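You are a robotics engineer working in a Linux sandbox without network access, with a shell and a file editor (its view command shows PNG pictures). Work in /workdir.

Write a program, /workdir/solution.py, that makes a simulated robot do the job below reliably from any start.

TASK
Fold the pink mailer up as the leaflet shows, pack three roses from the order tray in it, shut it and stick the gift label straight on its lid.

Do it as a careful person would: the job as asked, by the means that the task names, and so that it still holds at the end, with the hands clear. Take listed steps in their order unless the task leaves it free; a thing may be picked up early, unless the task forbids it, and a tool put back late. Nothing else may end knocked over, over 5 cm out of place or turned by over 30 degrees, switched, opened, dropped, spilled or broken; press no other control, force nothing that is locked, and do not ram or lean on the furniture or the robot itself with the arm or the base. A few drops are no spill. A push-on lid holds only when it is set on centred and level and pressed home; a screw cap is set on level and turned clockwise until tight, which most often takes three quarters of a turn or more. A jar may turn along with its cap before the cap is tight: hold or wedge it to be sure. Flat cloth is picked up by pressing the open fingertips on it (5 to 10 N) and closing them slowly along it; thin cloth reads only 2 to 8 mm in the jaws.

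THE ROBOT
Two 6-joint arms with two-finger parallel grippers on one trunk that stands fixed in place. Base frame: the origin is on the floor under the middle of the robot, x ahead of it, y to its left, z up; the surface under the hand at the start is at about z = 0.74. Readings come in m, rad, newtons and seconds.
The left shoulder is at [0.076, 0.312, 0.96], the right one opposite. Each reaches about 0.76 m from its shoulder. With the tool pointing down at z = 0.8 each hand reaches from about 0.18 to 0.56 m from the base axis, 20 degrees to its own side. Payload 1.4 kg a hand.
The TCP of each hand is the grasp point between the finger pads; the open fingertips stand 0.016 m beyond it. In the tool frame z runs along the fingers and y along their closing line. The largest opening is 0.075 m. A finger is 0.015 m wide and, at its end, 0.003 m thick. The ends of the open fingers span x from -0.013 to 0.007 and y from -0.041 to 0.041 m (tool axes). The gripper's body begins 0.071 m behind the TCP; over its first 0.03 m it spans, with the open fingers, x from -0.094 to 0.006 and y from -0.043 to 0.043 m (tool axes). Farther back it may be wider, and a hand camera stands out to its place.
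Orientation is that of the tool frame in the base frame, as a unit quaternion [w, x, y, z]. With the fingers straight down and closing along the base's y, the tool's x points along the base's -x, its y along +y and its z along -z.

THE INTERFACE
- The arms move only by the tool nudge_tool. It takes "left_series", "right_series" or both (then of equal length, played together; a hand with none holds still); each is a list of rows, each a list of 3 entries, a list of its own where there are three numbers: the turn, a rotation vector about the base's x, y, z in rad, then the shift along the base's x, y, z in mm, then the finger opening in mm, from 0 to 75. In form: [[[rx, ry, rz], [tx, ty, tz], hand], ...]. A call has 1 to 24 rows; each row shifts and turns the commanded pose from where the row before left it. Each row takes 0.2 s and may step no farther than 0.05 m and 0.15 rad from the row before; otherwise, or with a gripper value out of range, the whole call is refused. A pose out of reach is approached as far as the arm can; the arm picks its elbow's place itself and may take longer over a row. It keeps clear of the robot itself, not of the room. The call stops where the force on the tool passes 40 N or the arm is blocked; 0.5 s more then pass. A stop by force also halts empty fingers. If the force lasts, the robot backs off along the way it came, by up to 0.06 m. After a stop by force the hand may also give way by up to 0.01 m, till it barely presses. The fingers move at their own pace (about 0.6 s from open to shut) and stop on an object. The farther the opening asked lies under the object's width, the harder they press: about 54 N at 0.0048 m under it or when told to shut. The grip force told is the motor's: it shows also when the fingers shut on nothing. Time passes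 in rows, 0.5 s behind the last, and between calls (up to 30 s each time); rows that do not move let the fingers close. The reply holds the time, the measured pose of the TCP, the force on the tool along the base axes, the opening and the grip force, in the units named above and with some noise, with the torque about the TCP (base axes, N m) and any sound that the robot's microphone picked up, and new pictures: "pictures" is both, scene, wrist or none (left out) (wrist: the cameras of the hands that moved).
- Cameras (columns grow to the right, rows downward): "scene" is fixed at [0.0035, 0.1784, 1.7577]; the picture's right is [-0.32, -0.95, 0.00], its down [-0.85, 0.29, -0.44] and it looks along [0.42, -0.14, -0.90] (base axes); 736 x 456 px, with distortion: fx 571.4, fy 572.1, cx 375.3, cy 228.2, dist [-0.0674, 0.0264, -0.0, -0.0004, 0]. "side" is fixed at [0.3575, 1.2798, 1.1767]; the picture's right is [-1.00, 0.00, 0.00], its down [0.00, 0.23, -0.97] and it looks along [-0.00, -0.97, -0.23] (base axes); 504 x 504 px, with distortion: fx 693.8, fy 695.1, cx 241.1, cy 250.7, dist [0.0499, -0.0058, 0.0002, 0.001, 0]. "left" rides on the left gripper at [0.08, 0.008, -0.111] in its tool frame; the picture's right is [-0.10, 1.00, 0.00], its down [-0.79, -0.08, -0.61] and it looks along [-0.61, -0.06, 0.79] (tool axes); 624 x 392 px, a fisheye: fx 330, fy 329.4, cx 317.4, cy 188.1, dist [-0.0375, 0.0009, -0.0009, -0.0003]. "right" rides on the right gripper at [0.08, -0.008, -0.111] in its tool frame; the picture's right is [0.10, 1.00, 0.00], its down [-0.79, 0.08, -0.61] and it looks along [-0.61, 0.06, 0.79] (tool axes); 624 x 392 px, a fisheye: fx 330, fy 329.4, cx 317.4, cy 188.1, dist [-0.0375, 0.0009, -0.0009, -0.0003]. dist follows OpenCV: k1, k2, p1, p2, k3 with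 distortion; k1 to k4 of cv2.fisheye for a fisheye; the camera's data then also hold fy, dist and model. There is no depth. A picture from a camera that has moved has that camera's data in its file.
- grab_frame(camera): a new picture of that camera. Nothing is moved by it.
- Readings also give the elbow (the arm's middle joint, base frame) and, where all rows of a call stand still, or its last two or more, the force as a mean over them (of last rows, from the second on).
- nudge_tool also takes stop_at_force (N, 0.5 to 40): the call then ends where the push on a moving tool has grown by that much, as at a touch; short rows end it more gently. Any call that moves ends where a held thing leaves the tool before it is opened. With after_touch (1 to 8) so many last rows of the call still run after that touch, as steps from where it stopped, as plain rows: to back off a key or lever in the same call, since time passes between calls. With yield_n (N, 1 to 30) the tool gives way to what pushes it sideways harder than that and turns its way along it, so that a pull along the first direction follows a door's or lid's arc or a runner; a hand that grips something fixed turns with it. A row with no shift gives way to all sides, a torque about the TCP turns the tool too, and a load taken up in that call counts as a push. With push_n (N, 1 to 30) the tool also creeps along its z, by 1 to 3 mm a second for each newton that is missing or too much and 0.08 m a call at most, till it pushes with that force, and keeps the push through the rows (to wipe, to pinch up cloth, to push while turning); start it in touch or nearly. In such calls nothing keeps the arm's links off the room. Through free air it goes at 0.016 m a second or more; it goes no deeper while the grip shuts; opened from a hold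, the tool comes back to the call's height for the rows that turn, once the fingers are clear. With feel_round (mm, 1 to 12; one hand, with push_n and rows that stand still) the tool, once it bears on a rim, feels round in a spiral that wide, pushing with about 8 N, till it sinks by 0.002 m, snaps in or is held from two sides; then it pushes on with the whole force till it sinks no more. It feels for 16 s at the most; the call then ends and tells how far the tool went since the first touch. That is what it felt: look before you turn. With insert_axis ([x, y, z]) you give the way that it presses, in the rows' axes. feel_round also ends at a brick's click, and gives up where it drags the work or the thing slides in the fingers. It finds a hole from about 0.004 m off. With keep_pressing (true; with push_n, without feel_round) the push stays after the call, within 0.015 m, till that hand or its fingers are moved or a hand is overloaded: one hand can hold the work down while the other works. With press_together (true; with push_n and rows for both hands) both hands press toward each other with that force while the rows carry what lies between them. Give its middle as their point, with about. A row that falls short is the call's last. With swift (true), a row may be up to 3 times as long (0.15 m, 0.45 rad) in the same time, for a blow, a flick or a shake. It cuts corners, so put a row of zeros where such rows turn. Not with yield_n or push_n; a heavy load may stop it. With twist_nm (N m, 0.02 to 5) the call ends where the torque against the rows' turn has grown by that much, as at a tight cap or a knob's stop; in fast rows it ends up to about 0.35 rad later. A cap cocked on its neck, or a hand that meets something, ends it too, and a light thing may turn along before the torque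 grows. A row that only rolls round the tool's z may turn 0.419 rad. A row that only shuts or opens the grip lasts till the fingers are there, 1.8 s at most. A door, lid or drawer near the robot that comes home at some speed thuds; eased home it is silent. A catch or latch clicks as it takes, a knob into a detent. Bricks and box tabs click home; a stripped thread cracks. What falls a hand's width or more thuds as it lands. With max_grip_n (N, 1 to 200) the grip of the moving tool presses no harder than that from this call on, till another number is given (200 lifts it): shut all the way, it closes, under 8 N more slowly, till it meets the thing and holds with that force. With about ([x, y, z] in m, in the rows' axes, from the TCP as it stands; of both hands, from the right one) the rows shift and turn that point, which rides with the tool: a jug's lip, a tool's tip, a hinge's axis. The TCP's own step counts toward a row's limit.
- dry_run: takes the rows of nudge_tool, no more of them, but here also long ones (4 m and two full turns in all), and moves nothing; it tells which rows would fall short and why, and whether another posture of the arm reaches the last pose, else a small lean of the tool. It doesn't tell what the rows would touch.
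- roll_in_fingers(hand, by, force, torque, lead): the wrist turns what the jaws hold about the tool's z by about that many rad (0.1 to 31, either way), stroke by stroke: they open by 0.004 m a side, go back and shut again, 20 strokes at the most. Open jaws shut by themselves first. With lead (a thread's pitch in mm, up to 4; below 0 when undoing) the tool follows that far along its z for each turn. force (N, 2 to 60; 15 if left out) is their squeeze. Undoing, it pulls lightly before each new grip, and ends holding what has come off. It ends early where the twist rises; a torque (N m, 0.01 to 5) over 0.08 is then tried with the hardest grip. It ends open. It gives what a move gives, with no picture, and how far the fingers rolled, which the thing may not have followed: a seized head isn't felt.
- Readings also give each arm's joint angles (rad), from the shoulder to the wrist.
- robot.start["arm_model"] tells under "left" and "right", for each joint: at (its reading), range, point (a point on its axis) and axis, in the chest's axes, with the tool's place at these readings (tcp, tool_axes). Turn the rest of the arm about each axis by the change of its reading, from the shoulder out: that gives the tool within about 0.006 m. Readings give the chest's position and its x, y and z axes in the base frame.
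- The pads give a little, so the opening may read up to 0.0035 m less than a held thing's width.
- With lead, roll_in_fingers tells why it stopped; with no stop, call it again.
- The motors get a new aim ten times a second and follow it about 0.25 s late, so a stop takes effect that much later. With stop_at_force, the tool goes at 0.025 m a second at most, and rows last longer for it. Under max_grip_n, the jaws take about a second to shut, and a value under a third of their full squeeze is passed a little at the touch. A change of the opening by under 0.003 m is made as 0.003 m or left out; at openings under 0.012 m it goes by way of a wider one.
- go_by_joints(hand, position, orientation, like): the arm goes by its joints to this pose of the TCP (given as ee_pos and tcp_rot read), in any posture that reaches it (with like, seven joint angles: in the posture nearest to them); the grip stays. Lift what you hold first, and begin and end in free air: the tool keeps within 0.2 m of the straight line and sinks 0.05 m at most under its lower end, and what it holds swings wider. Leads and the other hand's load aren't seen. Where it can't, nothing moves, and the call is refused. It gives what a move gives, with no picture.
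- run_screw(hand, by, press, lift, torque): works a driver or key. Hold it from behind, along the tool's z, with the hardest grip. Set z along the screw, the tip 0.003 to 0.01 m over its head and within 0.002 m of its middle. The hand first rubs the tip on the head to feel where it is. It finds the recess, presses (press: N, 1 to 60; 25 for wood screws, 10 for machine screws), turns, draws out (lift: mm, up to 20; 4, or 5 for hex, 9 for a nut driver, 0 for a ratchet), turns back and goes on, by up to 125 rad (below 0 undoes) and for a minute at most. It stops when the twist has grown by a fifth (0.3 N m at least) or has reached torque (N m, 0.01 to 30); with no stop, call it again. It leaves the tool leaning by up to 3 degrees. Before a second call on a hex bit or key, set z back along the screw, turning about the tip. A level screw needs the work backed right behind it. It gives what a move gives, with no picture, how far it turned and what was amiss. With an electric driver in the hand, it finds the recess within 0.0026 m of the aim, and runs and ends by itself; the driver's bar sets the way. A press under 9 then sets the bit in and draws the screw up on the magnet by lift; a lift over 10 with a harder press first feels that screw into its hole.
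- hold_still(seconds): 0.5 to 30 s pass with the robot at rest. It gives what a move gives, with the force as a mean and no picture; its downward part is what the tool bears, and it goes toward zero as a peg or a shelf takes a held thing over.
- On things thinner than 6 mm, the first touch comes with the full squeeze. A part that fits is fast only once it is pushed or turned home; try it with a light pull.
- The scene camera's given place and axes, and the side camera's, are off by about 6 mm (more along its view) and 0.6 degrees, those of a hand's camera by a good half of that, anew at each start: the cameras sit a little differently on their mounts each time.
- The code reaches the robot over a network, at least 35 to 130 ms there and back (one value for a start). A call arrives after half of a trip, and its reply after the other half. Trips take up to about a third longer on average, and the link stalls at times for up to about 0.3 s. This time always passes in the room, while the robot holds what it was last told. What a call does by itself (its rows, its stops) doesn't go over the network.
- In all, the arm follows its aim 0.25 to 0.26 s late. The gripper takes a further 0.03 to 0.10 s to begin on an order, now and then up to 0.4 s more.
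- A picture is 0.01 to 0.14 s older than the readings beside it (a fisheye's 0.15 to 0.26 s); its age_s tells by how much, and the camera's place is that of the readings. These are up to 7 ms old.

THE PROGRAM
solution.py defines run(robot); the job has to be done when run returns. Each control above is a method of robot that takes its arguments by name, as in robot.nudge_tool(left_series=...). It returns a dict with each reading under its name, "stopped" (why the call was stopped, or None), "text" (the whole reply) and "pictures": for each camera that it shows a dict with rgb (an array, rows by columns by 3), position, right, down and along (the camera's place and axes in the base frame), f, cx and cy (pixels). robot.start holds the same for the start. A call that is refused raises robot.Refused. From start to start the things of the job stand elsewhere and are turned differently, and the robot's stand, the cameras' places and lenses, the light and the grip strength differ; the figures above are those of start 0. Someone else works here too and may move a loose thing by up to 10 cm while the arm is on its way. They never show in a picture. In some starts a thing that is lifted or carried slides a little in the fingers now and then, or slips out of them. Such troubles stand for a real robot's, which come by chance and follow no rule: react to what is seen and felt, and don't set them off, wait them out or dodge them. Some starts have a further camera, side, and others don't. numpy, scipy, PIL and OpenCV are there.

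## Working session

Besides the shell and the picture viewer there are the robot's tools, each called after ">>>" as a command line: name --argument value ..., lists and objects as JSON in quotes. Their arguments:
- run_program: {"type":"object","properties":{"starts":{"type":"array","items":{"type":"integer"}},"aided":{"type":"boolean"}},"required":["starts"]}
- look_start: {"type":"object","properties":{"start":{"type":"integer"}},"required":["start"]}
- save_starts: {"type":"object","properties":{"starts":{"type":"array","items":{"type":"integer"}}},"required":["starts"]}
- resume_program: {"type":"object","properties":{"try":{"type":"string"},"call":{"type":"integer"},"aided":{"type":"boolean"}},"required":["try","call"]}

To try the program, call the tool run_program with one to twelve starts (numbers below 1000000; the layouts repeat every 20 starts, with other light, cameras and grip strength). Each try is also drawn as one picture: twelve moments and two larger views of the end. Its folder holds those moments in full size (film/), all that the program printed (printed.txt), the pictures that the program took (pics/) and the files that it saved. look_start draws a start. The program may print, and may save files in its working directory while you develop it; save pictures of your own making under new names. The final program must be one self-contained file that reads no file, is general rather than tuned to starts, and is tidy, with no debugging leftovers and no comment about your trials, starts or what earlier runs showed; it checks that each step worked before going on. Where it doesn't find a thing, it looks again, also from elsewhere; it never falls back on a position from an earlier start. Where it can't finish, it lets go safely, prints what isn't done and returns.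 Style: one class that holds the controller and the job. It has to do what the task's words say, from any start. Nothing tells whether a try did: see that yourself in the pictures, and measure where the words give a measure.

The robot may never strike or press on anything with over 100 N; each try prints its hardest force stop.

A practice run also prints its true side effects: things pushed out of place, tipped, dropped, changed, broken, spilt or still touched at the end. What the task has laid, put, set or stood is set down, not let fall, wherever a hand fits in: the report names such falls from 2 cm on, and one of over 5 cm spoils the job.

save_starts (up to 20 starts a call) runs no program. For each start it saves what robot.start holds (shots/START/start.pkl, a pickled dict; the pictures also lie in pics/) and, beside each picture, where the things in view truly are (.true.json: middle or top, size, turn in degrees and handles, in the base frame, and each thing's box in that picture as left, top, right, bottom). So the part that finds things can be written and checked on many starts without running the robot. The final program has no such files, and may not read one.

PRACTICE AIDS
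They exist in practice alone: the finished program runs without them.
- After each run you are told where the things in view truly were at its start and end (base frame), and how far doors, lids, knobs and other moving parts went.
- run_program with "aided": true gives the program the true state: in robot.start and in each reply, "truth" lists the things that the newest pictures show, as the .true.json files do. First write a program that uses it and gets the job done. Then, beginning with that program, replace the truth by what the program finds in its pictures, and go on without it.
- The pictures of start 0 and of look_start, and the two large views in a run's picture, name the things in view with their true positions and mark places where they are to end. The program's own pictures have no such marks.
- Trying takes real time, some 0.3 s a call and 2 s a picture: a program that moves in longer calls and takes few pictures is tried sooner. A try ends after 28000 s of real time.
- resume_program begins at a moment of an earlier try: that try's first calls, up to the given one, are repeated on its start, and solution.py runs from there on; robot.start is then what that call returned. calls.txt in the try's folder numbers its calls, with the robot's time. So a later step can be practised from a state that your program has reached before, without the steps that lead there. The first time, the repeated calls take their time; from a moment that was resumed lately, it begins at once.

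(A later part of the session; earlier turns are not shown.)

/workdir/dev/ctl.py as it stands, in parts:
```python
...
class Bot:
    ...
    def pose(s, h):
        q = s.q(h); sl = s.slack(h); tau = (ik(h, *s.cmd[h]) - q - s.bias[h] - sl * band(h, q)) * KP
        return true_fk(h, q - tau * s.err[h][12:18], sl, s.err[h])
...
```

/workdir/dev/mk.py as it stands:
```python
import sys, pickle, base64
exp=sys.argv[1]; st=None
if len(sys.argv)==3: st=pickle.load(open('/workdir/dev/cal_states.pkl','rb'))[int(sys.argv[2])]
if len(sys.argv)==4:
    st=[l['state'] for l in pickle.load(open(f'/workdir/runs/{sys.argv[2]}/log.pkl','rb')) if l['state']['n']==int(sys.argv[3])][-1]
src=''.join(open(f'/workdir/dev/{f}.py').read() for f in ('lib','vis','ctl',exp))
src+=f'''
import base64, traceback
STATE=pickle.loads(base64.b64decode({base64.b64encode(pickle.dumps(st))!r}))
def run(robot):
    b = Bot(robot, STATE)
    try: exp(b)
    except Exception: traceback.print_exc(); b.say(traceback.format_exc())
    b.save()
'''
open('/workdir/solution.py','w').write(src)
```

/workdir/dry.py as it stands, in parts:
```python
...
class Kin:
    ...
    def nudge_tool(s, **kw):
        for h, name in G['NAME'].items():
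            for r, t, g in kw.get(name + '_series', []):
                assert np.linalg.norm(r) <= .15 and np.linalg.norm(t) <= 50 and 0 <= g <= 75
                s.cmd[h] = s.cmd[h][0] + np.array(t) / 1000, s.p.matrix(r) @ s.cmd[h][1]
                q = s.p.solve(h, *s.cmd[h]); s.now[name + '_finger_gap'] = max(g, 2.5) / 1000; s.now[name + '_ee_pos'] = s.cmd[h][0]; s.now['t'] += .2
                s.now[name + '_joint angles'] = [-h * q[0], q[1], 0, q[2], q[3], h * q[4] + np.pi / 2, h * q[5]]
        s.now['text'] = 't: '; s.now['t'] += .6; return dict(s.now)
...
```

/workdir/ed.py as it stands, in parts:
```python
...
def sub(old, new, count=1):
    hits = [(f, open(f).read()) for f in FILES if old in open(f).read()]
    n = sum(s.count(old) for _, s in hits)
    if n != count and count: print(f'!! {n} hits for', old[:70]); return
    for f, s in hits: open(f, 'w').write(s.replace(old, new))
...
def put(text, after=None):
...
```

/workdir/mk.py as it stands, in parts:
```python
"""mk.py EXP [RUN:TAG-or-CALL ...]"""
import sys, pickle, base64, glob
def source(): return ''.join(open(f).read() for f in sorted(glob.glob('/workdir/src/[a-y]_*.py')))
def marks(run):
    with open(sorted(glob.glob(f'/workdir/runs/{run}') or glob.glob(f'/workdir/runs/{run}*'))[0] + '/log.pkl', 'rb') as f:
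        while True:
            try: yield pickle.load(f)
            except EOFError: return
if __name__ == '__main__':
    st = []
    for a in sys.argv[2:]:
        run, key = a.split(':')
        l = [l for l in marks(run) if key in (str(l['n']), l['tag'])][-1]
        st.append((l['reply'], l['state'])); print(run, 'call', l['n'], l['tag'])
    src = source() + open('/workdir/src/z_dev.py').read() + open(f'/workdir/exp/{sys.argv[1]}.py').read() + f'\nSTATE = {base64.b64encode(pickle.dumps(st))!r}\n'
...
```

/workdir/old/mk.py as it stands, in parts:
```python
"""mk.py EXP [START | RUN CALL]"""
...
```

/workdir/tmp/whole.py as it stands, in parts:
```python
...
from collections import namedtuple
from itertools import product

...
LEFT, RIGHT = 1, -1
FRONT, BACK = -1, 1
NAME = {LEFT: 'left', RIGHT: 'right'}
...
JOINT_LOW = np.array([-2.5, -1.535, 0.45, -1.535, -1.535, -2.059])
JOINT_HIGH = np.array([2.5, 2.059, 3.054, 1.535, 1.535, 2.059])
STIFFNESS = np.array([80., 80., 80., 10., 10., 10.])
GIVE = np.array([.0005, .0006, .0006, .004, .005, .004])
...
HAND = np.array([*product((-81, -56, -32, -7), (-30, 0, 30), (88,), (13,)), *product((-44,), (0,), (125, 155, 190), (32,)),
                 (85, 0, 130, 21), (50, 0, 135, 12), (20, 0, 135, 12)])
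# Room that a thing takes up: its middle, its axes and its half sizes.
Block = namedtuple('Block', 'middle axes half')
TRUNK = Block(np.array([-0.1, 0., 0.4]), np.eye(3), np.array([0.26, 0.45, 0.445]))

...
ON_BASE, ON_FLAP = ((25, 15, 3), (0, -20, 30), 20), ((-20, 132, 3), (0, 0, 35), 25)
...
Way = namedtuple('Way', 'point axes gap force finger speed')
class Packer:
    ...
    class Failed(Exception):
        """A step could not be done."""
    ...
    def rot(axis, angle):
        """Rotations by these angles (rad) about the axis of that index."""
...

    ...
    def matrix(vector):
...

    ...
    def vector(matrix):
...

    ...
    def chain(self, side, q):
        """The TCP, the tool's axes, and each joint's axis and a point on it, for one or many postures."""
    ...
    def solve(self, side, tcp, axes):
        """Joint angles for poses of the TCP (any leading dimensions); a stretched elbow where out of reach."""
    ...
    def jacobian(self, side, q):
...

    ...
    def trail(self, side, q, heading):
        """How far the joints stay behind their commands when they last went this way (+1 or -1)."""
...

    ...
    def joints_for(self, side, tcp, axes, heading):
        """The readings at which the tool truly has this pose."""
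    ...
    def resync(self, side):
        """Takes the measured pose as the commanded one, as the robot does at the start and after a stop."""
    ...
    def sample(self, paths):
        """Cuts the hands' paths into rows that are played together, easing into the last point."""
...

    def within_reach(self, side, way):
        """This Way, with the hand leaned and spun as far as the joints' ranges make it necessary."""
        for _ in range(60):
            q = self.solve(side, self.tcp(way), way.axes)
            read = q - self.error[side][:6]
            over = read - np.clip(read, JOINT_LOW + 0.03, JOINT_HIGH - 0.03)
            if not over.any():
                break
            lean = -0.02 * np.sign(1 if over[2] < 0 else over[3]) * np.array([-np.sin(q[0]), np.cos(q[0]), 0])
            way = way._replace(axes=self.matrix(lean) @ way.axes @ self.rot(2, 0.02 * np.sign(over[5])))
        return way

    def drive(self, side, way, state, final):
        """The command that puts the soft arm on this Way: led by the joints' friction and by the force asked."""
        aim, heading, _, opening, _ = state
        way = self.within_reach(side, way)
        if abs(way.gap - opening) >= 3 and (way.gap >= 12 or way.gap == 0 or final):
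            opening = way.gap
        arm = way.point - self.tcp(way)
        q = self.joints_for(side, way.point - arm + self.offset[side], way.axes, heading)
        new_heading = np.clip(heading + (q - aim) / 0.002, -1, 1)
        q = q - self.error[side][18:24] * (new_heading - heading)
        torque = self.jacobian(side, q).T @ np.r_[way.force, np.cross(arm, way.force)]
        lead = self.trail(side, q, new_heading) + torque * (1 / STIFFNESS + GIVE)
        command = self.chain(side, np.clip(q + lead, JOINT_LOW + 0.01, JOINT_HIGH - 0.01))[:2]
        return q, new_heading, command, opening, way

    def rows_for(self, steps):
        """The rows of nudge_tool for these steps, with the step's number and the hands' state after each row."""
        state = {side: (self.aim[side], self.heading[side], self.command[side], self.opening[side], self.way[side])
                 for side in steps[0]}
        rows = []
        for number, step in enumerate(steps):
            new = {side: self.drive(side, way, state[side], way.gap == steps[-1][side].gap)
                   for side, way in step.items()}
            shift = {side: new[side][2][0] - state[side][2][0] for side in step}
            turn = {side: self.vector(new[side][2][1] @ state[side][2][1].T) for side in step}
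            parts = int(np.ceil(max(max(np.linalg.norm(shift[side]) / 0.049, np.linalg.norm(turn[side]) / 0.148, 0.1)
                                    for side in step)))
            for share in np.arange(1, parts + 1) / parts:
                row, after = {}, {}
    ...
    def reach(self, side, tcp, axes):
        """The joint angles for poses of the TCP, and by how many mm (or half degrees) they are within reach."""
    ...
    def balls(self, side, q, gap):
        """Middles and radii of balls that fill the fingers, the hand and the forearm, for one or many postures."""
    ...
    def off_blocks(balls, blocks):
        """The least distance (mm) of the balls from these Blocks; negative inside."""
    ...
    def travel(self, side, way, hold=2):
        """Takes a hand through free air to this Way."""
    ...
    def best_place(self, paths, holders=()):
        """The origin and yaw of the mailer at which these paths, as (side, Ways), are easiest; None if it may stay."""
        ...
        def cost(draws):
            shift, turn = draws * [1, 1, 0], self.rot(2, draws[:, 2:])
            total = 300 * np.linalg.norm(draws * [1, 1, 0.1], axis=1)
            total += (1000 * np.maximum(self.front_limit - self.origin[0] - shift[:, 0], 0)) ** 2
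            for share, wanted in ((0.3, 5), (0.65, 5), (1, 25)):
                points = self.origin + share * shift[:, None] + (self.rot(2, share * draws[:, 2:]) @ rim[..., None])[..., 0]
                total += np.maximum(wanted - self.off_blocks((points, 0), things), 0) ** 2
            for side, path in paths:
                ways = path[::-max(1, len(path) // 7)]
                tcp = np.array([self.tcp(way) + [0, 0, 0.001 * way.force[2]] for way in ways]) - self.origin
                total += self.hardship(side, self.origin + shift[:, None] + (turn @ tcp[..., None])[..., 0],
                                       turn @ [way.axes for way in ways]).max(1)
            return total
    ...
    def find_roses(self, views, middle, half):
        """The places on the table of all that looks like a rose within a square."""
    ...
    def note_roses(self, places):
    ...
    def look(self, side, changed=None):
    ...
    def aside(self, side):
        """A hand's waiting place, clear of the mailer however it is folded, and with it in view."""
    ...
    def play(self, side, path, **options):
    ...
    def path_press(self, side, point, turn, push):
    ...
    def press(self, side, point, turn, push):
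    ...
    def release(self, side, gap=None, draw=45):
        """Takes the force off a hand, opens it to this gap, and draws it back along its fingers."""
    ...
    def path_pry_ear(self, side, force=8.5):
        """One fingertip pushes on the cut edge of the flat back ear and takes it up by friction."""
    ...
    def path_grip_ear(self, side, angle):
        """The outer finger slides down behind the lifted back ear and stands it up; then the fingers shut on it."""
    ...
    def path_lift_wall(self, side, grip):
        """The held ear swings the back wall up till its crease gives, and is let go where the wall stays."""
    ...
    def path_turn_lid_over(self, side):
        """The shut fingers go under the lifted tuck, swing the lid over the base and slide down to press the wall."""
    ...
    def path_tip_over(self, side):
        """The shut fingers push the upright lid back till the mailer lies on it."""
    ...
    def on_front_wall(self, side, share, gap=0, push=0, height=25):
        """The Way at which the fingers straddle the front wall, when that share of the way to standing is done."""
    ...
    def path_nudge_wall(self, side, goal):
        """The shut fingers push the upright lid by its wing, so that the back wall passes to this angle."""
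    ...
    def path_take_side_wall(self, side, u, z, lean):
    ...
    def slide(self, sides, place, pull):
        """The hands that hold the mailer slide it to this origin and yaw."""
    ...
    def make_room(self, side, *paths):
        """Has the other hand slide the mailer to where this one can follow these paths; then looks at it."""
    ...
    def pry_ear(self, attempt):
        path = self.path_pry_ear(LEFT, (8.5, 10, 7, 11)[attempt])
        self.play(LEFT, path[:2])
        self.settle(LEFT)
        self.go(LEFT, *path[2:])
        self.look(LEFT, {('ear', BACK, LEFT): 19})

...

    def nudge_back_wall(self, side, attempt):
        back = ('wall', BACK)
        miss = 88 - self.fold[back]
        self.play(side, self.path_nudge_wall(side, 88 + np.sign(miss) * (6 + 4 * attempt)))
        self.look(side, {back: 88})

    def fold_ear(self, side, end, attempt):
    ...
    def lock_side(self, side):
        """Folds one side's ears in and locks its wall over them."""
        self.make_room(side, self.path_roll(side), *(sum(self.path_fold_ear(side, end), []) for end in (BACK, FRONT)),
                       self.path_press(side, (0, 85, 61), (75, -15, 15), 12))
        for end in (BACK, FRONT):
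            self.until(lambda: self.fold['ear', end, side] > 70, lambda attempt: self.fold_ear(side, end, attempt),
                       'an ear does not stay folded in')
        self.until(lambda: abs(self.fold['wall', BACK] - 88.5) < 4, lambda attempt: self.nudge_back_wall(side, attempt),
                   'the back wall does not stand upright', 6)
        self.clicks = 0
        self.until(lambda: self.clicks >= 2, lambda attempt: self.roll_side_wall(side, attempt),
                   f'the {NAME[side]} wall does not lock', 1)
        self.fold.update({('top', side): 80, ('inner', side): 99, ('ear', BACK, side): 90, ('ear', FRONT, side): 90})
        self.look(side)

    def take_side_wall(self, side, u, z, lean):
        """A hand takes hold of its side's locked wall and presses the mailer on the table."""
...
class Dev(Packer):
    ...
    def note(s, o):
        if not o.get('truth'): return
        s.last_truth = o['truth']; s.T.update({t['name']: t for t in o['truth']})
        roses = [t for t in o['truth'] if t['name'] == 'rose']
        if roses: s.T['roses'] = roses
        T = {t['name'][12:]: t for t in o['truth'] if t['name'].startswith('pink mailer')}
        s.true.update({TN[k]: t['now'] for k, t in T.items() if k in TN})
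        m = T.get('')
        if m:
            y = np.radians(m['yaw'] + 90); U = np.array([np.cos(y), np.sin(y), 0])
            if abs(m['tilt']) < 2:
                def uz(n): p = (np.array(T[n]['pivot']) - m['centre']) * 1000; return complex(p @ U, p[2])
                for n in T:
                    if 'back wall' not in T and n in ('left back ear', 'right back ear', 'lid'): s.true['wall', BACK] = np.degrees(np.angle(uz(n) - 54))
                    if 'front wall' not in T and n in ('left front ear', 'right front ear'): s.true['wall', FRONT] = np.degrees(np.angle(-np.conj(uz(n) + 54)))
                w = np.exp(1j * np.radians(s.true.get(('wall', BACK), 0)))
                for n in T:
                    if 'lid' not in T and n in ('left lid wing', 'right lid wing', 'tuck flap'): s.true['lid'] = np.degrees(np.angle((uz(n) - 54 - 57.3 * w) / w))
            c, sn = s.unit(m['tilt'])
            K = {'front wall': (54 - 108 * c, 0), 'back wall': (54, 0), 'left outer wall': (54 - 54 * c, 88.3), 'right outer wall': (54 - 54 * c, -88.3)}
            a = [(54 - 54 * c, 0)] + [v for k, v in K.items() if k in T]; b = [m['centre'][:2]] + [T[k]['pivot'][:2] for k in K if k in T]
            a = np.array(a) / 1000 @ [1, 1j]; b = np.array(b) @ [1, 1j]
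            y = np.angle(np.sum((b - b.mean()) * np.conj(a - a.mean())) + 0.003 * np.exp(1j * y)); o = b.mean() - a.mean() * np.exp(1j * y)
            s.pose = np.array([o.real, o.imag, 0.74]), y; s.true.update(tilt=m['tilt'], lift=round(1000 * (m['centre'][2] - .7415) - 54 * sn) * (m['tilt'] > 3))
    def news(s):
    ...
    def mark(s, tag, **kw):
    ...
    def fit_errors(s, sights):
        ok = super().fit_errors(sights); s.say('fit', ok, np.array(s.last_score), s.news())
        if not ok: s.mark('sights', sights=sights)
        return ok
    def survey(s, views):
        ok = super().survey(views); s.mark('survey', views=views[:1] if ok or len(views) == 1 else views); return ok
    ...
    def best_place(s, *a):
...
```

```bash
cd /workdir && cat > tmp/e.py <<'E'
from ed import *
sub("(85, 0, 130, 21), (50, 0, 135, 12)", "(81, 0, 134, 22), (50, 0, 135, 12)")
sub("TRUNK = Block(np.array([-0.1, 0., 0.4]), np.eye(3), np.array([0.26, 0.45, 0.445]))", "TRUNK = Block(np.array([-0.1, 0., 0.4]), np.eye(3), np.array([0.265, 0.45, 0.455]))")
sub("from itertools import product", "from itertools import islice, product")
put('''
    def bend(self, side, q, way):
        """How far the joints give under the force of this Way."""
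        torque = self.jacobian(side, q).T @ np.r_[way.force, np.cross(way.point - self.tcp(way), way.force)]
        return torque * (1 / STIFFNESS + GIVE)
''', 'sample')
put('''
    def within_reach(self, side, way):
        """This Way, with the hand leaned and spun as far as the joints' ranges and the trunk make it necessary."""
        for _ in range(60):
            q = self.solve(side, self.tcp(way), way.axes) - self.error[side][:6]
            over = q - np.clip(q, JOINT_LOW + 0.03, JOINT_HIGH - 0.03)
            if over.any():
                lean = -0.02 * np.sign(1 if over[2] < 0 else over[3]) * np.array([-np.sin(q[0]), np.cos(q[0]), 0])
            elif self.off_blocks(self.balls(side, q + self.bend(side, q, way), way.gap), [TRUNK]) < 9:
                lean = (0, 0.02, 0)
            else:
                break
            way = way._replace(axes=self.matrix(lean) @ way.axes @ self.rot(2, 0.02 * np.sign(over[5])))
        return way

    def drive(self, side, way, state, final):
        """The command that puts the soft arm on this Way: led by the joints' friction and by the force asked."""
        aim, heading, _, opening, _ = state
        way = self.within_reach(side, way)
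        if abs(way.gap - opening) >= 3 and (way.gap >= 12 or way.gap == 0 or final):
            opening = way.gap
        q = self.joints_for(side, self.tcp(way) + self.offset[side], way.axes, heading)
        new_heading = np.clip(heading + (q - aim) / 0.002, -1, 1)
        q = q - self.error[side][18:24] * (new_heading - heading)
        lead = self.trail(side, q, new_heading) + self.bend(side, q, way)
        command = self.chain(side, np.clip(q + lead, JOINT_LOW + 0.01, JOINT_HIGH - 0.01))[:2]
        return q, new_heading, command, opening, way

    def rows_for(self, steps):
        """Yields the rows of nudge_tool for these steps, each with the steps done and the hands' state after it."""
        state = {side: (self.aim[side], self.heading[side], self.command[side], self.opening[side], self.way[side])
                 for side in steps[0]}
        for number, step in enumerate(steps):
            new = {side: self.drive(side, way, state[side], way.gap == steps[-1][side].gap)
                   for side, way in step.items()}
            shift = {side: new[side][2][0] - state[side][2][0] for side in step}
            turn = {side: self.vector(new[side][2][1] @ state[side][2][1].T) for side in step}
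            parts = int(np.ceil(max(max(np.linalg.norm(shift[side]) / 0.049, np.linalg.norm(turn[side]) / 0.148, 0.1)
                                    for side in step)))
            for share in np.arange(1, parts + 1) / parts:
                row, after = {}, {}
                for side in step:
                    tcp, axes = state[side][2]
                    command = (tcp + shift[side] * share, self.matrix(turn[side] * share) @ axes)
                    row[side] = [(turn[side] / parts).tolist(), (shift[side] * 1000 / parts).tolist(),
                                 float(np.clip(new[side][3], 0, 75))]
                    after[side] = (*new[side][:2], command, *new[side][3:])
                yield row, number + share, after
            state = new

    def fall_short(self, side, row, distance, angle):
        """Takes back the part of a row that the robot has left undone to keep clear of itself."""
        turn, shift = np.array(row[0]), np.array(row[1]) / 1000
        share = np.hypot(distance, 0.05 * angle) / max(np.linalg.norm([shift, 0.05 * turn]), 1e-4)
        tcp, axes = self.command[side]
        self.command[side] = tcp - share * shift, self.matrix(-share * turn) @ axes

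    def move(self, paths, hold=0, **options):
        """Plays the paths ({side: Ways}) together. Card that slides out of the fingers does not end them."""
        steps = self.sample(paths)
        steps += steps[-1:] * hold
        while steps:
            rows, done, states = zip(*islice(self.rows_for(steps), 24))
            resting = {side: self.way[side] for side in NAME if side not in paths}
            self.reply = self.robot.nudge_tool(
                **{NAME[side] + '_series': [row[side] for row in rows] for side in steps[0]}, **options)
            text, stop = self.reply['text'], self.reply['stopped']
            self.clicks += text.count('click')
            last = min([len(rows), *map(int, re.findall(r'row (\\d+)', text))]) - 1
            for side, state in states[last].items():
                self.aim[side], self.heading[side], self.command[side], self.opening[side], self.way[side] = state
                for miss in re.findall(NAME[side] + r' hand out of reach.*?short by (\\S+) m and (\\S+) rad', text):
                    self.fall_short(side, rows[last][side], *map(float, miss))
                    done = np.ceil(done)
            if stop:
                for side in NAME:
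                    self.resync(side)
                if 'left the tool' not in stop:
                    raise self.Failed('the arm met something')
                steps, done = [{**resting, **step} for step in steps], np.ceil(done) - 1
            steps = steps[int(done[last]):]

    def survey(self, views):
        """Notes where the things round the mailer stand, from the first View that shows each; tells if all are seen."""
        found = [any(find([view]) for view in views) for find in (self.find_leaflet, self.find_label, self.find_tray)]
        if found[2]:
            self.note_roses(self.find_roses(views[:1], self.things['tray'].middle, 0.14))
        return all(found)

    def lay_out_blank(self):
        """Both hands slide the flat blank to where there is room to fold it."""
        flat, grip = self.fold, self.path_grip_ear(LEFT, 19)
        paths = [(RIGHT, self.path_press(RIGHT, *ON_BASE)), (LEFT, self.path_pry_ear(LEFT)), (LEFT, grip),
                 (LEFT, self.path_lift_wall(LEFT, grip[-1])), (RIGHT, self.path_press(RIGHT, *ON_FLAP))]
        self.fold = {**flat, ('wall', BACK): 24}
        paths.append((LEFT, self.path_turn_lid_over(LEFT)))
        self.fold = {**flat, ('wall', BACK): 95, 'tilt': 75, 'lift': 25}
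        paths += [(LEFT, self.path_tip_over(LEFT)), (RIGHT, [self.on_front_wall(RIGHT, share) for share in (0, 1)])]
        self.fold = flat
        place = self.best_place(paths)
        for _ in range(3):
            if not place or np.linalg.norm(place[0] - self.origin) + 0.15 * abs(place[1] - self.yaw) < 0.02:
                return
            for side in NAME:
                self.press(side, (0, 110, 3), (0, -5, 15), 6)
            self.slide(NAME, place, 2.5)
            for side in NAME:
                self.release(side)
            self.travel(RIGHT, self.aside(RIGHT))
            self.look(LEFT)
''', 'bend')
sub("self.tcp(way) + [0, 0, 0.001 * way.force[2]]", "self.tcp(way) + [0, 0, 0.0015 * way.force[2]]")
sub("s.pose = np.array([o.real, o.imag, 0.74]), y;", "g = getattr(s, 'gauge', (0, 0)); o = o * np.exp(1j * g[1]) + g[0]; s.pose = np.array([o.real, o.imag, 0.74]), y + g[1];")
sub("        if not ok: s.mark('sights', sights=sights)\n", """        if not ok: s.mark('sights', sights=sights)
        elif hasattr(s, 'pose'): d = s.yaw - s.pose[1]; s.gauge = s.origin[:2] @ [1, 1j] - s.pose[0][:2] @ [1, 1j] * np.exp(1j * d), d; s.pose = s.origin, s.yaw
""")
E
./py tmp/e.py; grep -h "left the tool" runs/0[56]*/log.txt | head -3 | cut -c1-400; python3 mk.py y2 && T=600 python3 dry.py 15
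```

```text
   !! ['stopped in row 5 (right hand): the held thing left the tool; the commanded pose is now the measured one']
-1,2] F=[1,0,0] g=2.5 
291 play r [-61,-58,23] d=[-20,0,-5] F=[1,0,0] g=2.5 
293 fold_ear r [8,-150,73] d=[0,-1,2] F=[1,0,0] g=2.5 
301 roll_side_wall l [-8,93,24] d=[-3,4,-4] F=[0,1,0] g=2.5 
302 roll_side_wall r [-14,-196,12] d=[-2,7,2] F=[1,0,0] g=2.5 
303 roll_side_wall r [-17,-189,16] d=[-5,13,4] F=[1,0,0] g=2.5 
303 roll_side_wall l [-27,105,1] d=[-22,20,-27] F=[0,1,0] g=2.5 
306 roll_side_wall r [-20,-87,15] d=[-8,-2,-5] F=[1,0,0] g=2.5 
307 roll_side_wall r [-11,-86,21] d=[1,-1,1] F=[1,0,0] g=26.0 
308 release r [-53,-85,78] d=[-3,0,-1] F=[1,0,0] g=26.0 
end t 471.3999999999869 cpu 13
```

>>> run_program --starts '[5,12,15]' --aided true

```text
start 5: the program ran to its end; ended at 553 s after 298 calls; force stops 0; side effects: gift mailer front is still touched; picture: runs/074_start5/film.png
truly, at the start (base frame, m): pink mailer middle [0.375, -0.074, 0.741], turned -93.0 degrees; rose middle [0.431, 0.299, 0.769], turned -173.0 degrees; pink mailer inside top [0.379, -0.075, 0.743], turned -93.0 degrees; rose middle [0.396, 0.232, 0.769], turned 117.0 degrees; rose middle [0.507, 0.288, 0.769], turned -103.0 degrees; gift label middle [0.42, -0.405, 0.815], turned -66.0 degrees; pink mailer front wall middle [0.293, -0.07, 0.741], turned to -0.0 degrees (shut 90.0, open 0.0); pink mailer right front ear middle [0.288, -0.178, 0.741], turned to -0.0 degrees (shut 90.0, open 0.0); pink mailer right outer wall middle [0.369, -0.191, 0.741], turned to 0.0 degrees (shut 90.0, open 0.0); pink mailer right wall top middle [0.367, -0.223, 0.741], turned to -0.0 degrees (shut 90.0, open 0.0); pink mailer right inner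 wall middle [0.365, -0.254, 0.741], turned to -0.0 degrees (shut 90.0, open 0.0); pink mailer back wall middle [0.458, -0.079, 0.741], turned to -0.0 degrees (shut 90.0, open 0.0); pink mailer right back ear middle [0.45, -0.187, 0.741], turned to 0.0 degrees (shut 90.0, open 0.0); pink mailer left front ear middle [0.3, 0.038, 0.741], turned to -0.0 degrees (shut 90.0, open 0.0); pink mailer left outer wall middle [0.381, 0.043, 0.741], turned to 0.0 degrees (shut 90.0, open 0.0); pink mailer left wall top middle [0.383, 0.074, 0.741], turned to -0.0 degrees (shut 90.0, open 0.0)
truly, at the end (base frame, m): pink mailer middle [0.368, -0.112, 0.741], turned -96.0 degrees; rose middle [0.431, 0.299, 0.769], turned -173.0 degrees; pink mailer inside top [0.372, -0.112, 0.743], turned -96.0 degrees; rose middle [0.396, 0.232, 0.769], turned 117.0 degrees; rose middle [0.507, 0.288, 0.769], turned -103.0 degrees; gift label middle [0.42, -0.405, 0.815], turned -66.0 degrees; pink mailer right front ear middle [0.303, -0.215, 0.769], turned to 1.3 degrees (shut 90.0, open 0.0); pink mailer front wall middle [0.313, -0.106, 0.77], turned to 86.9 degrees (shut 90.0, open 0.0); pink mailer right outer wall middle [0.357, -0.228, 0.742], turned to 0.6 degrees (shut 90.0, open 0.0); pink mailer right wall top middle [0.354, -0.26, 0.742], turned to 1.2 degrees (shut 90.0, open 0.0); pink mailer back wall middle [0.431, -0.118, 0.769], turned to 72.7 degrees (shut 90.0, open 0.0); pink mailer right back ear middle [0.426, -0.226, 0.765], turned to -16.1 degrees (shut 90.0, open 0.0); pink mailer right inner wall middle [0.351, -0.291, 0.743], turned to -0.0 degrees (shut 90.0, open 0.0); pink mailer left front ear middle [0.345, -0.027, 0.77], turned to 95.7 degrees (shut 90.0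, open 0.0); pink mailer right lid wing middle [0.447, -0.218, 0.846], turned to 0.1 degrees (shut 90.0, open 0.0); pink mailer lid middle [0.456, -0.121, 0.846], turned to -1.7 degrees (shut 90.0, open 0.0)
truly, parts that move: pink mailer front wall turns from 90 (shut) to 0 (open) degrees: -0 at the start, -0.1 to 89.3 on the way, 86.9 at the end; pink mailer right front ear turns from 90 (shut) to 0 (open) degrees: -0 at the start, -0 to 4 on the way, 1.3 at the end; pink mailer right outer wall turns from 90 (shut) to 0 (open) degrees: 0 at the start, -0.1 to 4.5 on the way, 0.6 at the end; pink mailer right wall top turns from 90 (shut) to 0 (open) degrees: -0 at the start, -0 to 2.3 on the way, 1.2 at the end; pink mailer right inner wall turns from 90 (shut) to 0 (open) degrees: -0 at the start, -0 to -0 on the way, -0 at the end; pink mailer back wall turns from 90 (shut) to 0 (open) degrees: -0 at the start, -0 to 161.4 on the way, 72.7 at the end; pink mailer right back ear turns from 90 (shut) to 0 (open) degrees: 0 at the start, -74.8 to 0.1 on the way, -16.1 at the end; pink mailer left front ear turns from 90 (shut) to 0 (open) degrees: -0 at the start, -0 to 166.3 on the way, 95.7 at the end

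start 12: the program ran to its end; ended at 567 s after 308 calls; force stops 0; side effects: gift mailer front is still touched; picture: runs/074_start12/film.png
truly, at the start (base frame, m): pink mailer middle [0.456, 0.0, 0.741], turned -122.0 degrees; rose middle [0.553, 0.367, 0.769], turned 53.0 degrees; pink mailer inside top [0.459, -0.002, 0.743], turned -122.0 degrees; rose middle [0.652, 0.292, 0.769], turned -167.0 degrees; rose middle [0.629, 0.365, 0.769], turned 123.0 degrees; gift label middle [0.543, -0.332, 0.815], turned -106.0 degrees; pink mailer right inner wall middle [0.361, -0.153, 0.741], turned to -0.0 degrees (shut 90.0, open 0.0); label feeder middle [0.587, -0.344, 0.777], turned -106.0 degrees; pink mailer right wall top middle [0.377, -0.126, 0.741], turned to -0.0 degrees (shut 90.0, open 0.0); pink mailer right back ear middle [0.467, -0.135, 0.741], turned to 0.0 degrees (shut 90.0, open 0.0); pink mailer right outer wall middle [0.394, -0.099, 0.741], turned to 0.0 degrees (shut 90.0, open 0.0); pink mailer right lid wing middle [0.544, -0.169, 0.741], turned to 0.0 degrees (shut 90.0, open 0.0); pink mailer right front ear middle [0.33, -0.049, 0.741], turned to -0.0 degrees (shut 90.0, open 0.0)
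truly, at the end (base frame, m): pink mailer middle [0.44, 0.004, 0.741], turned -82.0 degrees; rose middle [0.553, 0.367, 0.769], turned 53.0 degrees; pink mailer inside top [0.444, 0.004, 0.743], turned -82.0 degrees; rose middle [0.652, 0.292, 0.769], turned -167.0 degrees; rose middle [0.629, 0.365, 0.769], turned 123.0 degrees; gift label middle [0.543, -0.332, 0.815], turned -106.0 degrees; pink mailer right front ear middle [0.402, -0.111, 0.769], turned to 1.3 degrees (shut 90.0, open 0.0); pink mailer front wall middle [0.386, -0.004, 0.77], turned to 88.0 degrees (shut 90.0, open 0.0); pink mailer right outer wall middle [0.457, -0.112, 0.742], turned to 0.9 degrees (shut 90.0, open 0.0); pink mailer right wall top middle [0.461, -0.143, 0.743], turned to 1.2 degrees (shut 90.0, open 0.0); pink mailer back wall middle [0.503, 0.013, 0.769], turned to 71.0 degrees (shut 90.0, open 0.0); pink mailer right back ear middle [0.524, -0.093, 0.765], turned to -16.8 degrees (shut 90.0, open 0.0); pink mailer right inner wall middle [0.466, -0.174, 0.744], turned to 0.0 degrees (shut 90.0, open 0.0); pink mailer left front ear middle [0.397, 0.082, 0.769], turned to 94.9 degrees (shut 90.0, open 0.0); pink mailer right lid wing middle [0.544, -0.08, 0.845], turned to 0.2 degrees (shut 90.0, open 0.0); pink mailer lid middle [0.53, 0.017, 0.844], turned to -1.7 degrees (shut 90.0, open 0.0)
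truly, parts that move: pink mailer right inner wall turns from 90 (shut) to 0 (open) degrees: -0 at the start, -0 to -0 on the way, 0 at the end; pink mailer right wall top turns from 90 (shut) to 0 (open) degrees: -0 at the start, -0 to 4 on the way, 1.2 at the end; pink mailer right back ear turns from 90 (shut) to 0 (open) degrees: 0 at the start, -63.7 to 0.2 on the way, -16.8 at the end; pink mailer right outer wall turns from 90 (shut) to 0 (open) degrees: 0 at the start, -0.1 to 5.2 on the way, 0.9 at the end; pink mailer right lid wing turns from 90 (shut) to 0 (open) degrees: 0 at the start, 0 to 0.2 on the way, 0.2 at the end; pink mailer right front ear turns from 90 (shut) to 0 (open) degrees: -0 at the start, -0 to 4.1 on the way, 1.3 at the end; pink mailer left front ear turns from 90 (shut) to 0 (open) degrees: -0 at the start, -0.5 to 165 on the way, 94.9 at the end; pink mailer left outer wall turns from 90 (shut) to 0 (open) degrees: 0 at the start, 0 to 1 on the way, 0.9 at the end

start 15: the program ran to its end; ended at 551 s after 298 calls; force stops 0; side effects: gift mailer front is still touched; picture: runs/074_start15/film.png
truly, at the start (base frame, m): pink mailer middle [0.311, -0.086, 0.741], turned -92.0 degrees; rose middle [0.402, 0.22, 0.769], turned 173.0 degrees; pink mailer inside top [0.315, -0.086, 0.743], turned -92.0 degrees; rose middle [0.405, 0.296, 0.769], turned 103.0 degrees; rose middle [0.334, 0.323, 0.769], turned 33.0 degrees; gift label middle [0.405, -0.322, 0.815], turned -101.0 degrees; pink mailer back wall middle [0.394, -0.089, 0.741], turned to -0.0 degrees (shut 90.0, open 0.0); pink mailer front wall middle [0.229, -0.084, 0.741], turned to -0.0 degrees (shut 90.0, open 0.0); pink mailer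 right outer wall middle [0.308, -0.203, 0.741], turned to 0.0 degrees (shut 90.0, open 0.0); pink mailer right back ear middle [0.389, -0.197, 0.741], turned to 0.0 degrees (shut 90.0, open 0.0); pink mailer right front ear middle [0.227, -0.192, 0.741], turned to -0.0 degrees (shut 90.0, open 0.0); pink mailer right wall top middle [0.307, -0.235, 0.741], turned to -0.0 degrees (shut 90.0, open 0.0); pink mailer left inner wall middle [0.317, 0.094, 0.741], turned to -0.0 degrees (shut 90.0, open 0.0); pink mailer left outer wall middle [0.315, 0.031, 0.741], turned to 0.0 degrees (shut 90.0, open 0.0); pink mailer left wall top middle [0.316, 0.063, 0.741], turned to -0.0 degrees (shut 90.0, open 0.0); pink mailer right inner wall middle [0.306, -0.266, 0.741], turned to -0.0 degrees (shut 90.0, open 0.0)
truly, at the end (base frame, m): pink mailer middle [0.347, -0.106, 0.741], turned -98.0 degrees; rose middle [0.402, 0.22, 0.769], turned 173.0 degrees; pink mailer inside top [0.351, -0.106, 0.743], turned -98.0 degrees; rose middle [0.405, 0.296, 0.769], turned 103.0 degrees; rose middle [0.334, 0.323, 0.769], turned 33.0 degrees; gift label middle [0.405, -0.322, 0.815], turned -101.0 degrees; pink mailer right front ear middle [0.279, -0.206, 0.769], turned to 1.3 degrees (shut 90.0, open 0.0); pink mailer front wall middle [0.293, -0.098, 0.77], turned to 88.1 degrees (shut 90.0, open 0.0); pink mailer right outer wall middle [0.331, -0.221, 0.742], turned to 0.2 degrees (shut 90.0, open 0.0); pink mailer right wall top middle [0.327, -0.253, 0.742], turned to 1.2 degrees (shut 90.0, open 0.0); pink mailer right back ear middle [0.401, -0.222, 0.765], turned to -16.4 degrees (shut 90.0, open 0.0); pink mailer back wall middle [0.41, -0.114, 0.769], turned to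 71.1 degrees (shut 90.0, open 0.0); pink mailer right inner wall middle [0.323, -0.284, 0.743], turned to -0.0 degrees (shut 90.0, open 0.0); pink mailer left front ear middle [0.327, -0.019, 0.769], turned to 95.6 degrees (shut 90.0, open 0.0); pink mailer right lid wing middle [0.424, -0.215, 0.845], turned to 0.1 degrees (shut 90.0, open 0.0); pink mailer lid middle [0.437, -0.118, 0.845], turned to -1.7 degrees (shut 90.0, open 0.0)
truly, parts that move: pink mailer back wall turns from 90 (shut) to 0 (open) degrees: -0 at the start, -0 to 160.2 on the way, 71.1 at the end; pink mailer front wall turns from 90 (shut) to 0 (open) degrees: -0 at the start, -0 to 89.8 on the way, 88.1 at the end; pink mailer right outer wall turns from 90 (shut) to 0 (open) degrees: 0 at the start, -0.1 to 4.8 on the way, 0.2 at the end; pink mailer right back ear turns from 90 (shut) to 0 (open) degrees: 0 at the start, -70.5 to 0.1 on the way, -16.4 at the end; pink mailer right front ear turns from 90 (shut) to 0 (open) degrees: -0 at the start, -0 to 4 on the way, 1.3 at the end; pink mailer right wall top turns from 90 (shut) to 0 (open) degrees: -0 at the start, -0 to 3.2 on the way, 1.2 at the end; pink mailer left inner wall turns from 90 (shut) to 0 (open) degrees: -0 at the start, -0 to 1.3 on the way, 1.2 at the end; pink mailer left outer wall turns from 90 (shut) to 0 (open) degrees: 0 at the start, 0 to 0.8 on the way, 0.7 at the end
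```

```bash
cd /workdir && cut -c1-200 runs/074_start5/log.txt; for r in 12 15; do grep -E "LOOK|!!|place|tight|EXC|fit" runs/074_start$r/log.txt | cut -c1-200; done
```

```text
1 travel box=[375,-74,-3]
4 travel box=[-1,-8,0]
fit True [32.  31.   0.9] box=[11,2,0]
place [364,-76,-3] [303,-62,1] [5547,49]
105 travel box=[0,0,0]
106 play l [1,111,12] d=[1,1,1] F=[0,1,2] g=0.0 
107 settle l [-1,110,10] d=[-1,0,-1] F=[0,0,3] g=0.0 
108 press l [-2,110,3] d=[-2,0,0] F=[2,1,10] g=0.0 
109 travel bw=2 fw=2
110 play r [0,-109,11] d=[0,1,0] F=[0,0,2] g=0.0 
111 press r [-1,-110,3] d=[-1,0,0] F=[1,-2,8] g=0.0 fw=0
112 slide l [-69,124,4] d=[0,3,1] F=[5,0,6] g=0.0 box=[-53,9,2] bw=0 fw=2
112 slide r [-57,-101,3] d=[-4,-2,0] F=[5,-2,5] g=0.0 
113 release l [-7,124,42] d=[-3,2,-4] F=[1,-1,-2] g=0.0 box=[8,-2,-2] fw=0
114 release r [-3,-121,47] d=[1,1,1] F=[0,1,-2] g=0.0 bw=-2
115 travel box=[7,-2,-3] bw=0 l=-1
116 travel box=[8,-2,-2] bw=-2
121 LOOK lay_out_blank 
122 travel bw=0 l=0
123 play r [24,-15,12] d=[-1,0,1] F=[1,-1,2] g=0.0 
124 press r [25,-16,2] d=[0,-1,-1] F=[-1,0,21] g=0.0 box=[1,0,0]
130 LOOK raise_walls 
132 play l [75,144,10] d=[-2,2,-2] F=[1,0,1] g=50.5 
133 settle l [80,142,12] d=[3,0,0] F=[-5,2,1] g=50.5 
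134 settle l [76,143,13] d=[-1,1,1] F=[4,-1,-1] g=50.5 
136 pry_ear l [79,136,36] d=[2,-6,1] F=[3,-3,-2] g=50.5 box=[0,-5,-1]
142 LOOK pry_ear 
144 play l [75,143,12] d=[-2,1,0] F=[0,0,2] g=50.0 
145 settle l [79,141,12] d=[2,-1,0] F=[-5,2,1] g=50.0 
146 settle l [73,144,10] d=[-4,2,-2] F=[5,-2,-1] g=50.0 
148 pry_ear l [76,140,34] d=[-1,-2,-1] F=[4,-3,-2] g=50.0 box=[0,-4,0] l=1 lbe=20
149 travel l=0
154 LOOK pry_ear 
156 play l [78,96,26] d=[6,2,7] F=[6,-1,3] g=2.0 box=[1,0,0] l=1 lbe=64
157 settle l [78,96,27] d=[6,2,7] F=[6,2,3] g=2.0 bw=1
158 settle l [77,96,27] d=[5,2,8] F=[7,5,9] g=2.0 bw=2
159 grip l [77,96,27] d=[5,2,8] F=[6,4,8] g=2.0 
160 lift_back_wall l [34,123,72] d=[-8,-1,-14] F=[3,-2,-1] g=39.9 box=[2,-1,-1] bw=18 lbe=43
161 travel l=-1
166 LOOK lift_back_wall 
167 travel l=0
168 play l [74,113,88] d=[0,-3,-1] F=[0,0,-2] g=0.0 bw=16 l=-1 lbe=16
169 release r [15,-27,41] d=[1,1,0] F=[3,2,-2] g=0.0 box=[0,1,0] l=-2
171 play r [-21,-132,12] d=[-1,0,1] F=[1,0,2] g=0.0 
172 press r [-20,-133,2] d=[0,-1,-1] F=[2,0,26] g=0.0 
178 LOOK raise_walls 
179 travel bw=15 l=-1
182 play l [11,26,36] d=[2,1,6] F=[8,1,14] g=0.0 box=[1,0,0] bw=143 fw=2 l=2 lbe=-11 rbe=-11 rfe=1 rwt=2
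185 turn_lid_over l [86,160,169] d=[1,0,-1] F=[3,-1,0] g=0.0 box=[0,0,0] bw=97 fw=0 l=1 lbe=-33 rbe=-40
186 travel l=2
191 LOOK turn_lid_over 
192 release r [-18,-158,41] d=[1,1,1] F=[-1,2,-3] g=0.0 rwt=1
193 travel bw=96 l=4 liw=1 lwt=1
194 travel bw=97 l=2
196 play l [225,1,113] d=[1,1,-2] F=[2,-2,-2] g=0.0 box=[41,4,-1] bw=80 l=0 lbe=-26 lift=22 rbe=-36 tilt=85
197 travel box=[16,4,-1] lbe=-16 tilt=86
202 LOOK tip_over 
204 travel rbe=-28
205 play r [46,-48,156] d=[1,0,1] F=[1,-1,3] g=60.2 box=[0,-1,0]
206 grip r [46,-46,155] d=[2,1,0] F=[0,-1,1] g=2.0 box=[1,-1,0] bw=81 lift=21 rbe=-27
208 raise_front_wall r [-61,-43,24] d=[-6,4,-1] F=[1,0,11] g=2.0 box=[-7,9,2] bw=82 fw=87 lift=0 rbe=-16 row=1 tilt=0
214 LOOK raise_front_wall 
place [349,-61,-3] [355,-106,-5] [591,14]
216 make_room r [-56,-51,24] d=[-6,4,-1] F=[0,-1,6] g=2.0 
217 slide r [-41,-94,26] d=[1,4,1] F=[2,2,-1] g=2.0 box=[18,-46,-3] fw=85 tilt=1
218 make_room r [-51,-54,24] d=[-1,1,-1] F=[2,2,3] g=2.0 box=[6,-4,-1] fw=86 tilt=0
219 travel box=[6,-5,-1]
224 LOOK make_room 
225 travel l=1 lbe=-17 low=1
226 play l [36,63,18] d=[-5,4,-10] F=[-3,3,3] g=0.0 box=[-1,0,0] bw=80 l=0 lbe=144
228 fold_ear l [-9,149,66] d=[0,0,-1] F=[3,-2,-2] g=0.0 bw=82 fw=87 l=-3 lbe=83
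229 travel box=[-1,-1,0] bw=80 l=0
234 LOOK fold_ear 
236 play l [-38,64,25] d=[3,6,-3] F=[0,4,3] g=0.0 box=[0,-1,0] lfe=166
238 fold_ear l [8,149,70] d=[0,1,-2] F=[0,-1,-3] g=0.0 box=[-1,-1,0] bw=79 l=2 lfe=96
239 travel bw=80 l=0
244 LOOK fold_ear 
245 travel box=[0,-1,0]
247 play l [104,170,116] d=[-4,0,-5] F=[7,0,0] g=0.0 bw=92 l=1 llw=1
253 LOOK nudge_back_wall 
254 travel l=2
256 play l [16,170,126] d=[2,0,-1] F=[3,-2,-3] g=0.0 bw=78 l=0
262 LOOK nudge_back_wall 
265 play l [109,170,115] d=[-3,0,-4] F=[7,-1,-1] g=0.0 bw=92 l=1
271 LOOK nudge_back_wall 
272 travel l=2
274 play l [15,169,125] d=[1,-1,-1] F=[2,-2,-2] g=0.0 bw=73 l=0 llw=0
280 LOOK nudge_back_wall 
283 play l [121,168,111] d=[-2,-2,-2] F=[8,0,-1] g=0.0 box=[-1,0,1] bw=92 l=2 llw=2
284 travel l=1
289 LOOK nudge_back_wall 
290 travel l=0 llw=1
292 play l [15,169,125] d=[1,-1,-1] F=[3,-2,-1] g=0.0 bw=73 l=-1 llw=-1 tk=-1
293 travel l=-2
298 LOOK nudge_back_wall 
EXC Failed('the back wall does not stand upright') ['fold_mailer:1263', 'lock_side:1243', 'until:875']
end t 552.8 cpu 24
fit True [32. 29.  1.] box=[9,8,0]
place [444,-1,-32] [408,0,11] [148438,25]
120 LOOK lay_out_blank 
138 LOOK lay_out_blank 
148 LOOK raise_walls 
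158 LOOK pry_ear 
170 LOOK pry_ear 
182 LOOK lift_back_wall 
196 LOOK raise_walls 
208 LOOK turn_lid_over 
219 LOOK tip_over 
232 LOOK raise_front_wall 
place [429,3,8] None [0,0]
243 LOOK fold_ear 
253 LOOK fold_ear 
262 LOOK nudge_back_wall 
271 LOOK nudge_back_wall 
280 LOOK nudge_back_wall 
289 LOOK nudge_back_wall 
299 LOOK nudge_back_wall 
308 LOOK nudge_back_wall 
EXC Failed('the back wall does not stand upright') ['fold_mailer:1263', 'lock_side:1243', 'until:875']
fit True [32. 32.  1.] box=[8,0,0]
place [303,-86,-2] [312,-70,-6] [775,466]
121 LOOK lay_out_blank 
130 LOOK raise_walls 
141 LOOK pry_ear 
151 LOOK pry_ear 
163 LOOK lift_back_wall 
175 LOOK raise_walls 
187 LOOK turn_lid_over 
   !! 189 ["right hand out of reach, approached as far as the arm can: row 6 (row 6: the arm would meet the robot's body; short by 0.005 m and 0.0 rad)"]
199 LOOK tip_over 
212 LOOK raise_front_wall 
place [332,-69,-6] [343,-97,-8] [876,146]
222 LOOK make_room 
233 LOOK fold_ear 
243 LOOK fold_ear 
252 LOOK nudge_back_wall 
261 LOOK nudge_back_wall 
270 LOOK nudge_back_wall 
279 LOOK nudge_back_wall 
289 LOOK nudge_back_wall 
298 LOOK nudge_back_wall 
EXC Failed('the back wall does not stand upright') ['fold_mailer:1263', 'lock_side:1243', 'until:875']
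```

```bash
cd /workdir && cat exp/x21.py exp/x22.py; ls -t exp | head -12
```

```text
class Exp(Dev):
    def exp(s):
        h = LEFT; W = ('wall', BACK)
        def go(h, *P, **k):
            if not s.go(h, *P, pictures='wrist', **k): raise RuntimeError
        hold = s.way[h]; s.sync()
        go(h, s.eased(hold)); go(h, s.eased(hold, 3)._replace(gap=30), hold=2, tag='open'); go(h, s.at(h, (-30, 85, 90), (0, -33, 0), 30), s.at(h, (-40, 180, 140), (0, -30, 10), 30), s.aside(h))
        R = [s.to_mailer(np.array(r['centre'])) for r in s.things['roses']]; s.say(R)
        def w(u, v, z, spin, lean, gap, speed=25):
            A = s.rot(2, s.yaw + np.radians(spin)) @ s.rot(1, -np.radians(lean)) @ DOWN
            return Way(s.to_base((u, v, z + 33)) + A @ [.006, 0, .014], A, gap, np.zeros(3), 0, speed)
        for r, sp, (u, v, spin, lean) in zip(R, (0, 30, -10), ((25, 0, 0, 45), (-3, -43, -115, 25), (-3, 43, -65, 25))):
            go(h, w(*r[:2], 80, sp, lean, 64), w(*r[:2], 4, sp, lean, 64, 12), tag='down'); go(h, w(*r[:2], 4, sp, lean, 0), hold=8, max_grip_n=10, tag='grip')
            go(h, w(*r[:2], 80, sp, lean, 0, 15), w(-40, 130, 80, spin, lean, 0), w(u - 15, v, 78, spin, lean, 0)); s.say([(x['centre'], x['tilt']) for x in s.things['roses']])
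            go(h, w(u - 5, v, 55, spin, lean, 0, 10), w(u, v, 2, spin, lean, 0, 8)); go(h, w(u, v, 2, spin, lean, s.gap(h) + 7), hold=2, tag='open'); g = s.opening[h]
            go(h, w(u - 5, v, 60, spin, lean, g, 10), w(-40, 130, 80, spin, lean, g)); s.say([(s.to_mailer(np.array(x['centre'])).round(), x['tilt']) for x in s.things['roses']])
        go(h, s.aside(h), max_grip_n=200)
class Exp(Dev):
    def exp(s):
        def go(h, *P, **k):
            if not s.go(h, *P, pictures='wrist' if 'tag' in k else 'none', **k): raise RuntimeError
        def w(h, z, gap, f=0, speed=25, u=-22): return s.at(h, (u, 85, z), (0, -38, 0), gap, (0, 0, -f), speed=speed)
        def hold(h):
            go(h, s.at(h, (-60, 180, 130), (0, -38, 10)), w(h, 85, 26, u=-40), w(h, 38, 26, speed=12)); go(h, w(h, 38, 0), w(h, 38, 0), w(h, 38, 0), w(h, 38, 0), w(h, 38, 0, 8), tag='hold')
        def free(h):
            go(h, w(h, 38, 0)); go(h, w(h, 38, 26), w(h, 38, 26), w(h, 85, 26, u=-40), s.at(h, (-60, 180, 130), (0, -38, 10)), s.aside(h))
        def wing(h):
            T = lambda a, g=0, d=0, **k: s.on_wing(h, a, g, 45, d, **k)
            go(h, T(0, 50, 90, speed=25), T(0, 50)); go(h, T(0), hold=4, tag='grip')
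            go(h, *[T(a) for a in (15, 30, 45, 60, 75)], hold=10, tag='75')
            go(h, T(60), T(38), T(38, 30), T(38, 30, 80), s.aside(h), tag='off'); s.sync()
            P = s.path_fold_wing(h)
            go(h, P[0], s.eased(P[2], speed=15), *P[4:], hold=4, tag='pinch')
            go(h, s.eased(P[13]), s.eased(P[10]), s.eased(P[6]), s.at(h, (52, 170, 110), (90, 0, 50), 70), s.aside(h), tag='off'); s.sync()
        s.sync(); hold(RIGHT); wing(LEFT); hold(LEFT); free(RIGHT); s.sync(); h = RIGHT
        T = lambda *a, **k: s.on_tuck(h, *a, **k)
        go(h, s.at(h, (40, 150, 250), (70, -15, 30)), T(0, 5, 60, 80, 25), T(0, 0, 60)); go(h, T(0, 0), hold=4, tag='grip')
        go(h, *[T(0, a) for a in (15, 30, 45, 60)], T(-15, 85), T(-35, 115), hold=40, tag='115')
        go(h, T(-25, 85), T(-15, 60), T(-15, 60, 40), T(-15, 60, 40, 80), s.at(h, (0, 150, 230), (70, -35, 30)), s.aside(h), tag='off'); s.sync()
        wing(RIGHT); s.snap('side')
y3.py
y2.py
y1.py
x28.py
x27.py
x26.py
x25.py
x24.py
x23.py
x22.py
x21.py
x20.py
```

```bash
cd /workdir && cat > tmp/e.py <<'E'
from ed import *
put('''
    def nudge_back_wall(self, side, attempt):
        back = ('wall', BACK)
        self.play(side, self.path_nudge_wall(side, 87 + attempt if self.fold[back] < 87 else 90 - attempt))
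        self.look(side, {back: 87})
''')
sub("abs(self.fold['wall', BACK] - 88.5) < 4", "abs(self.fold['wall', BACK] - 87) < 3.5")
sub("(8.5, 10, 7, 11)[attempt]", "(10, 11, 9, 12)[attempt]")
E
./py tmp/e.py; cat > exp/y4.py <<'E'
class Exp(Dev):
    def exp(s):
        s.watch = 1
        s.lock_side(LEFT)
        s.make_room(LEFT, s.path_take_side_wall(LEFT, -5, 28, 33))
        s.take_side_wall(LEFT, -5, 28, 33)
        s.release(RIGHT, 30, 70)
        s.look(RIGHT)
        s.lock_side(RIGHT)
E
python3 mk.py y4 074_start5:244 074_start12:253 074_start15:243
```

```text
074_start5 call 244 fold_ear
074_start12 call 253 fold_ear
074_start15 call 243 fold_ear
```

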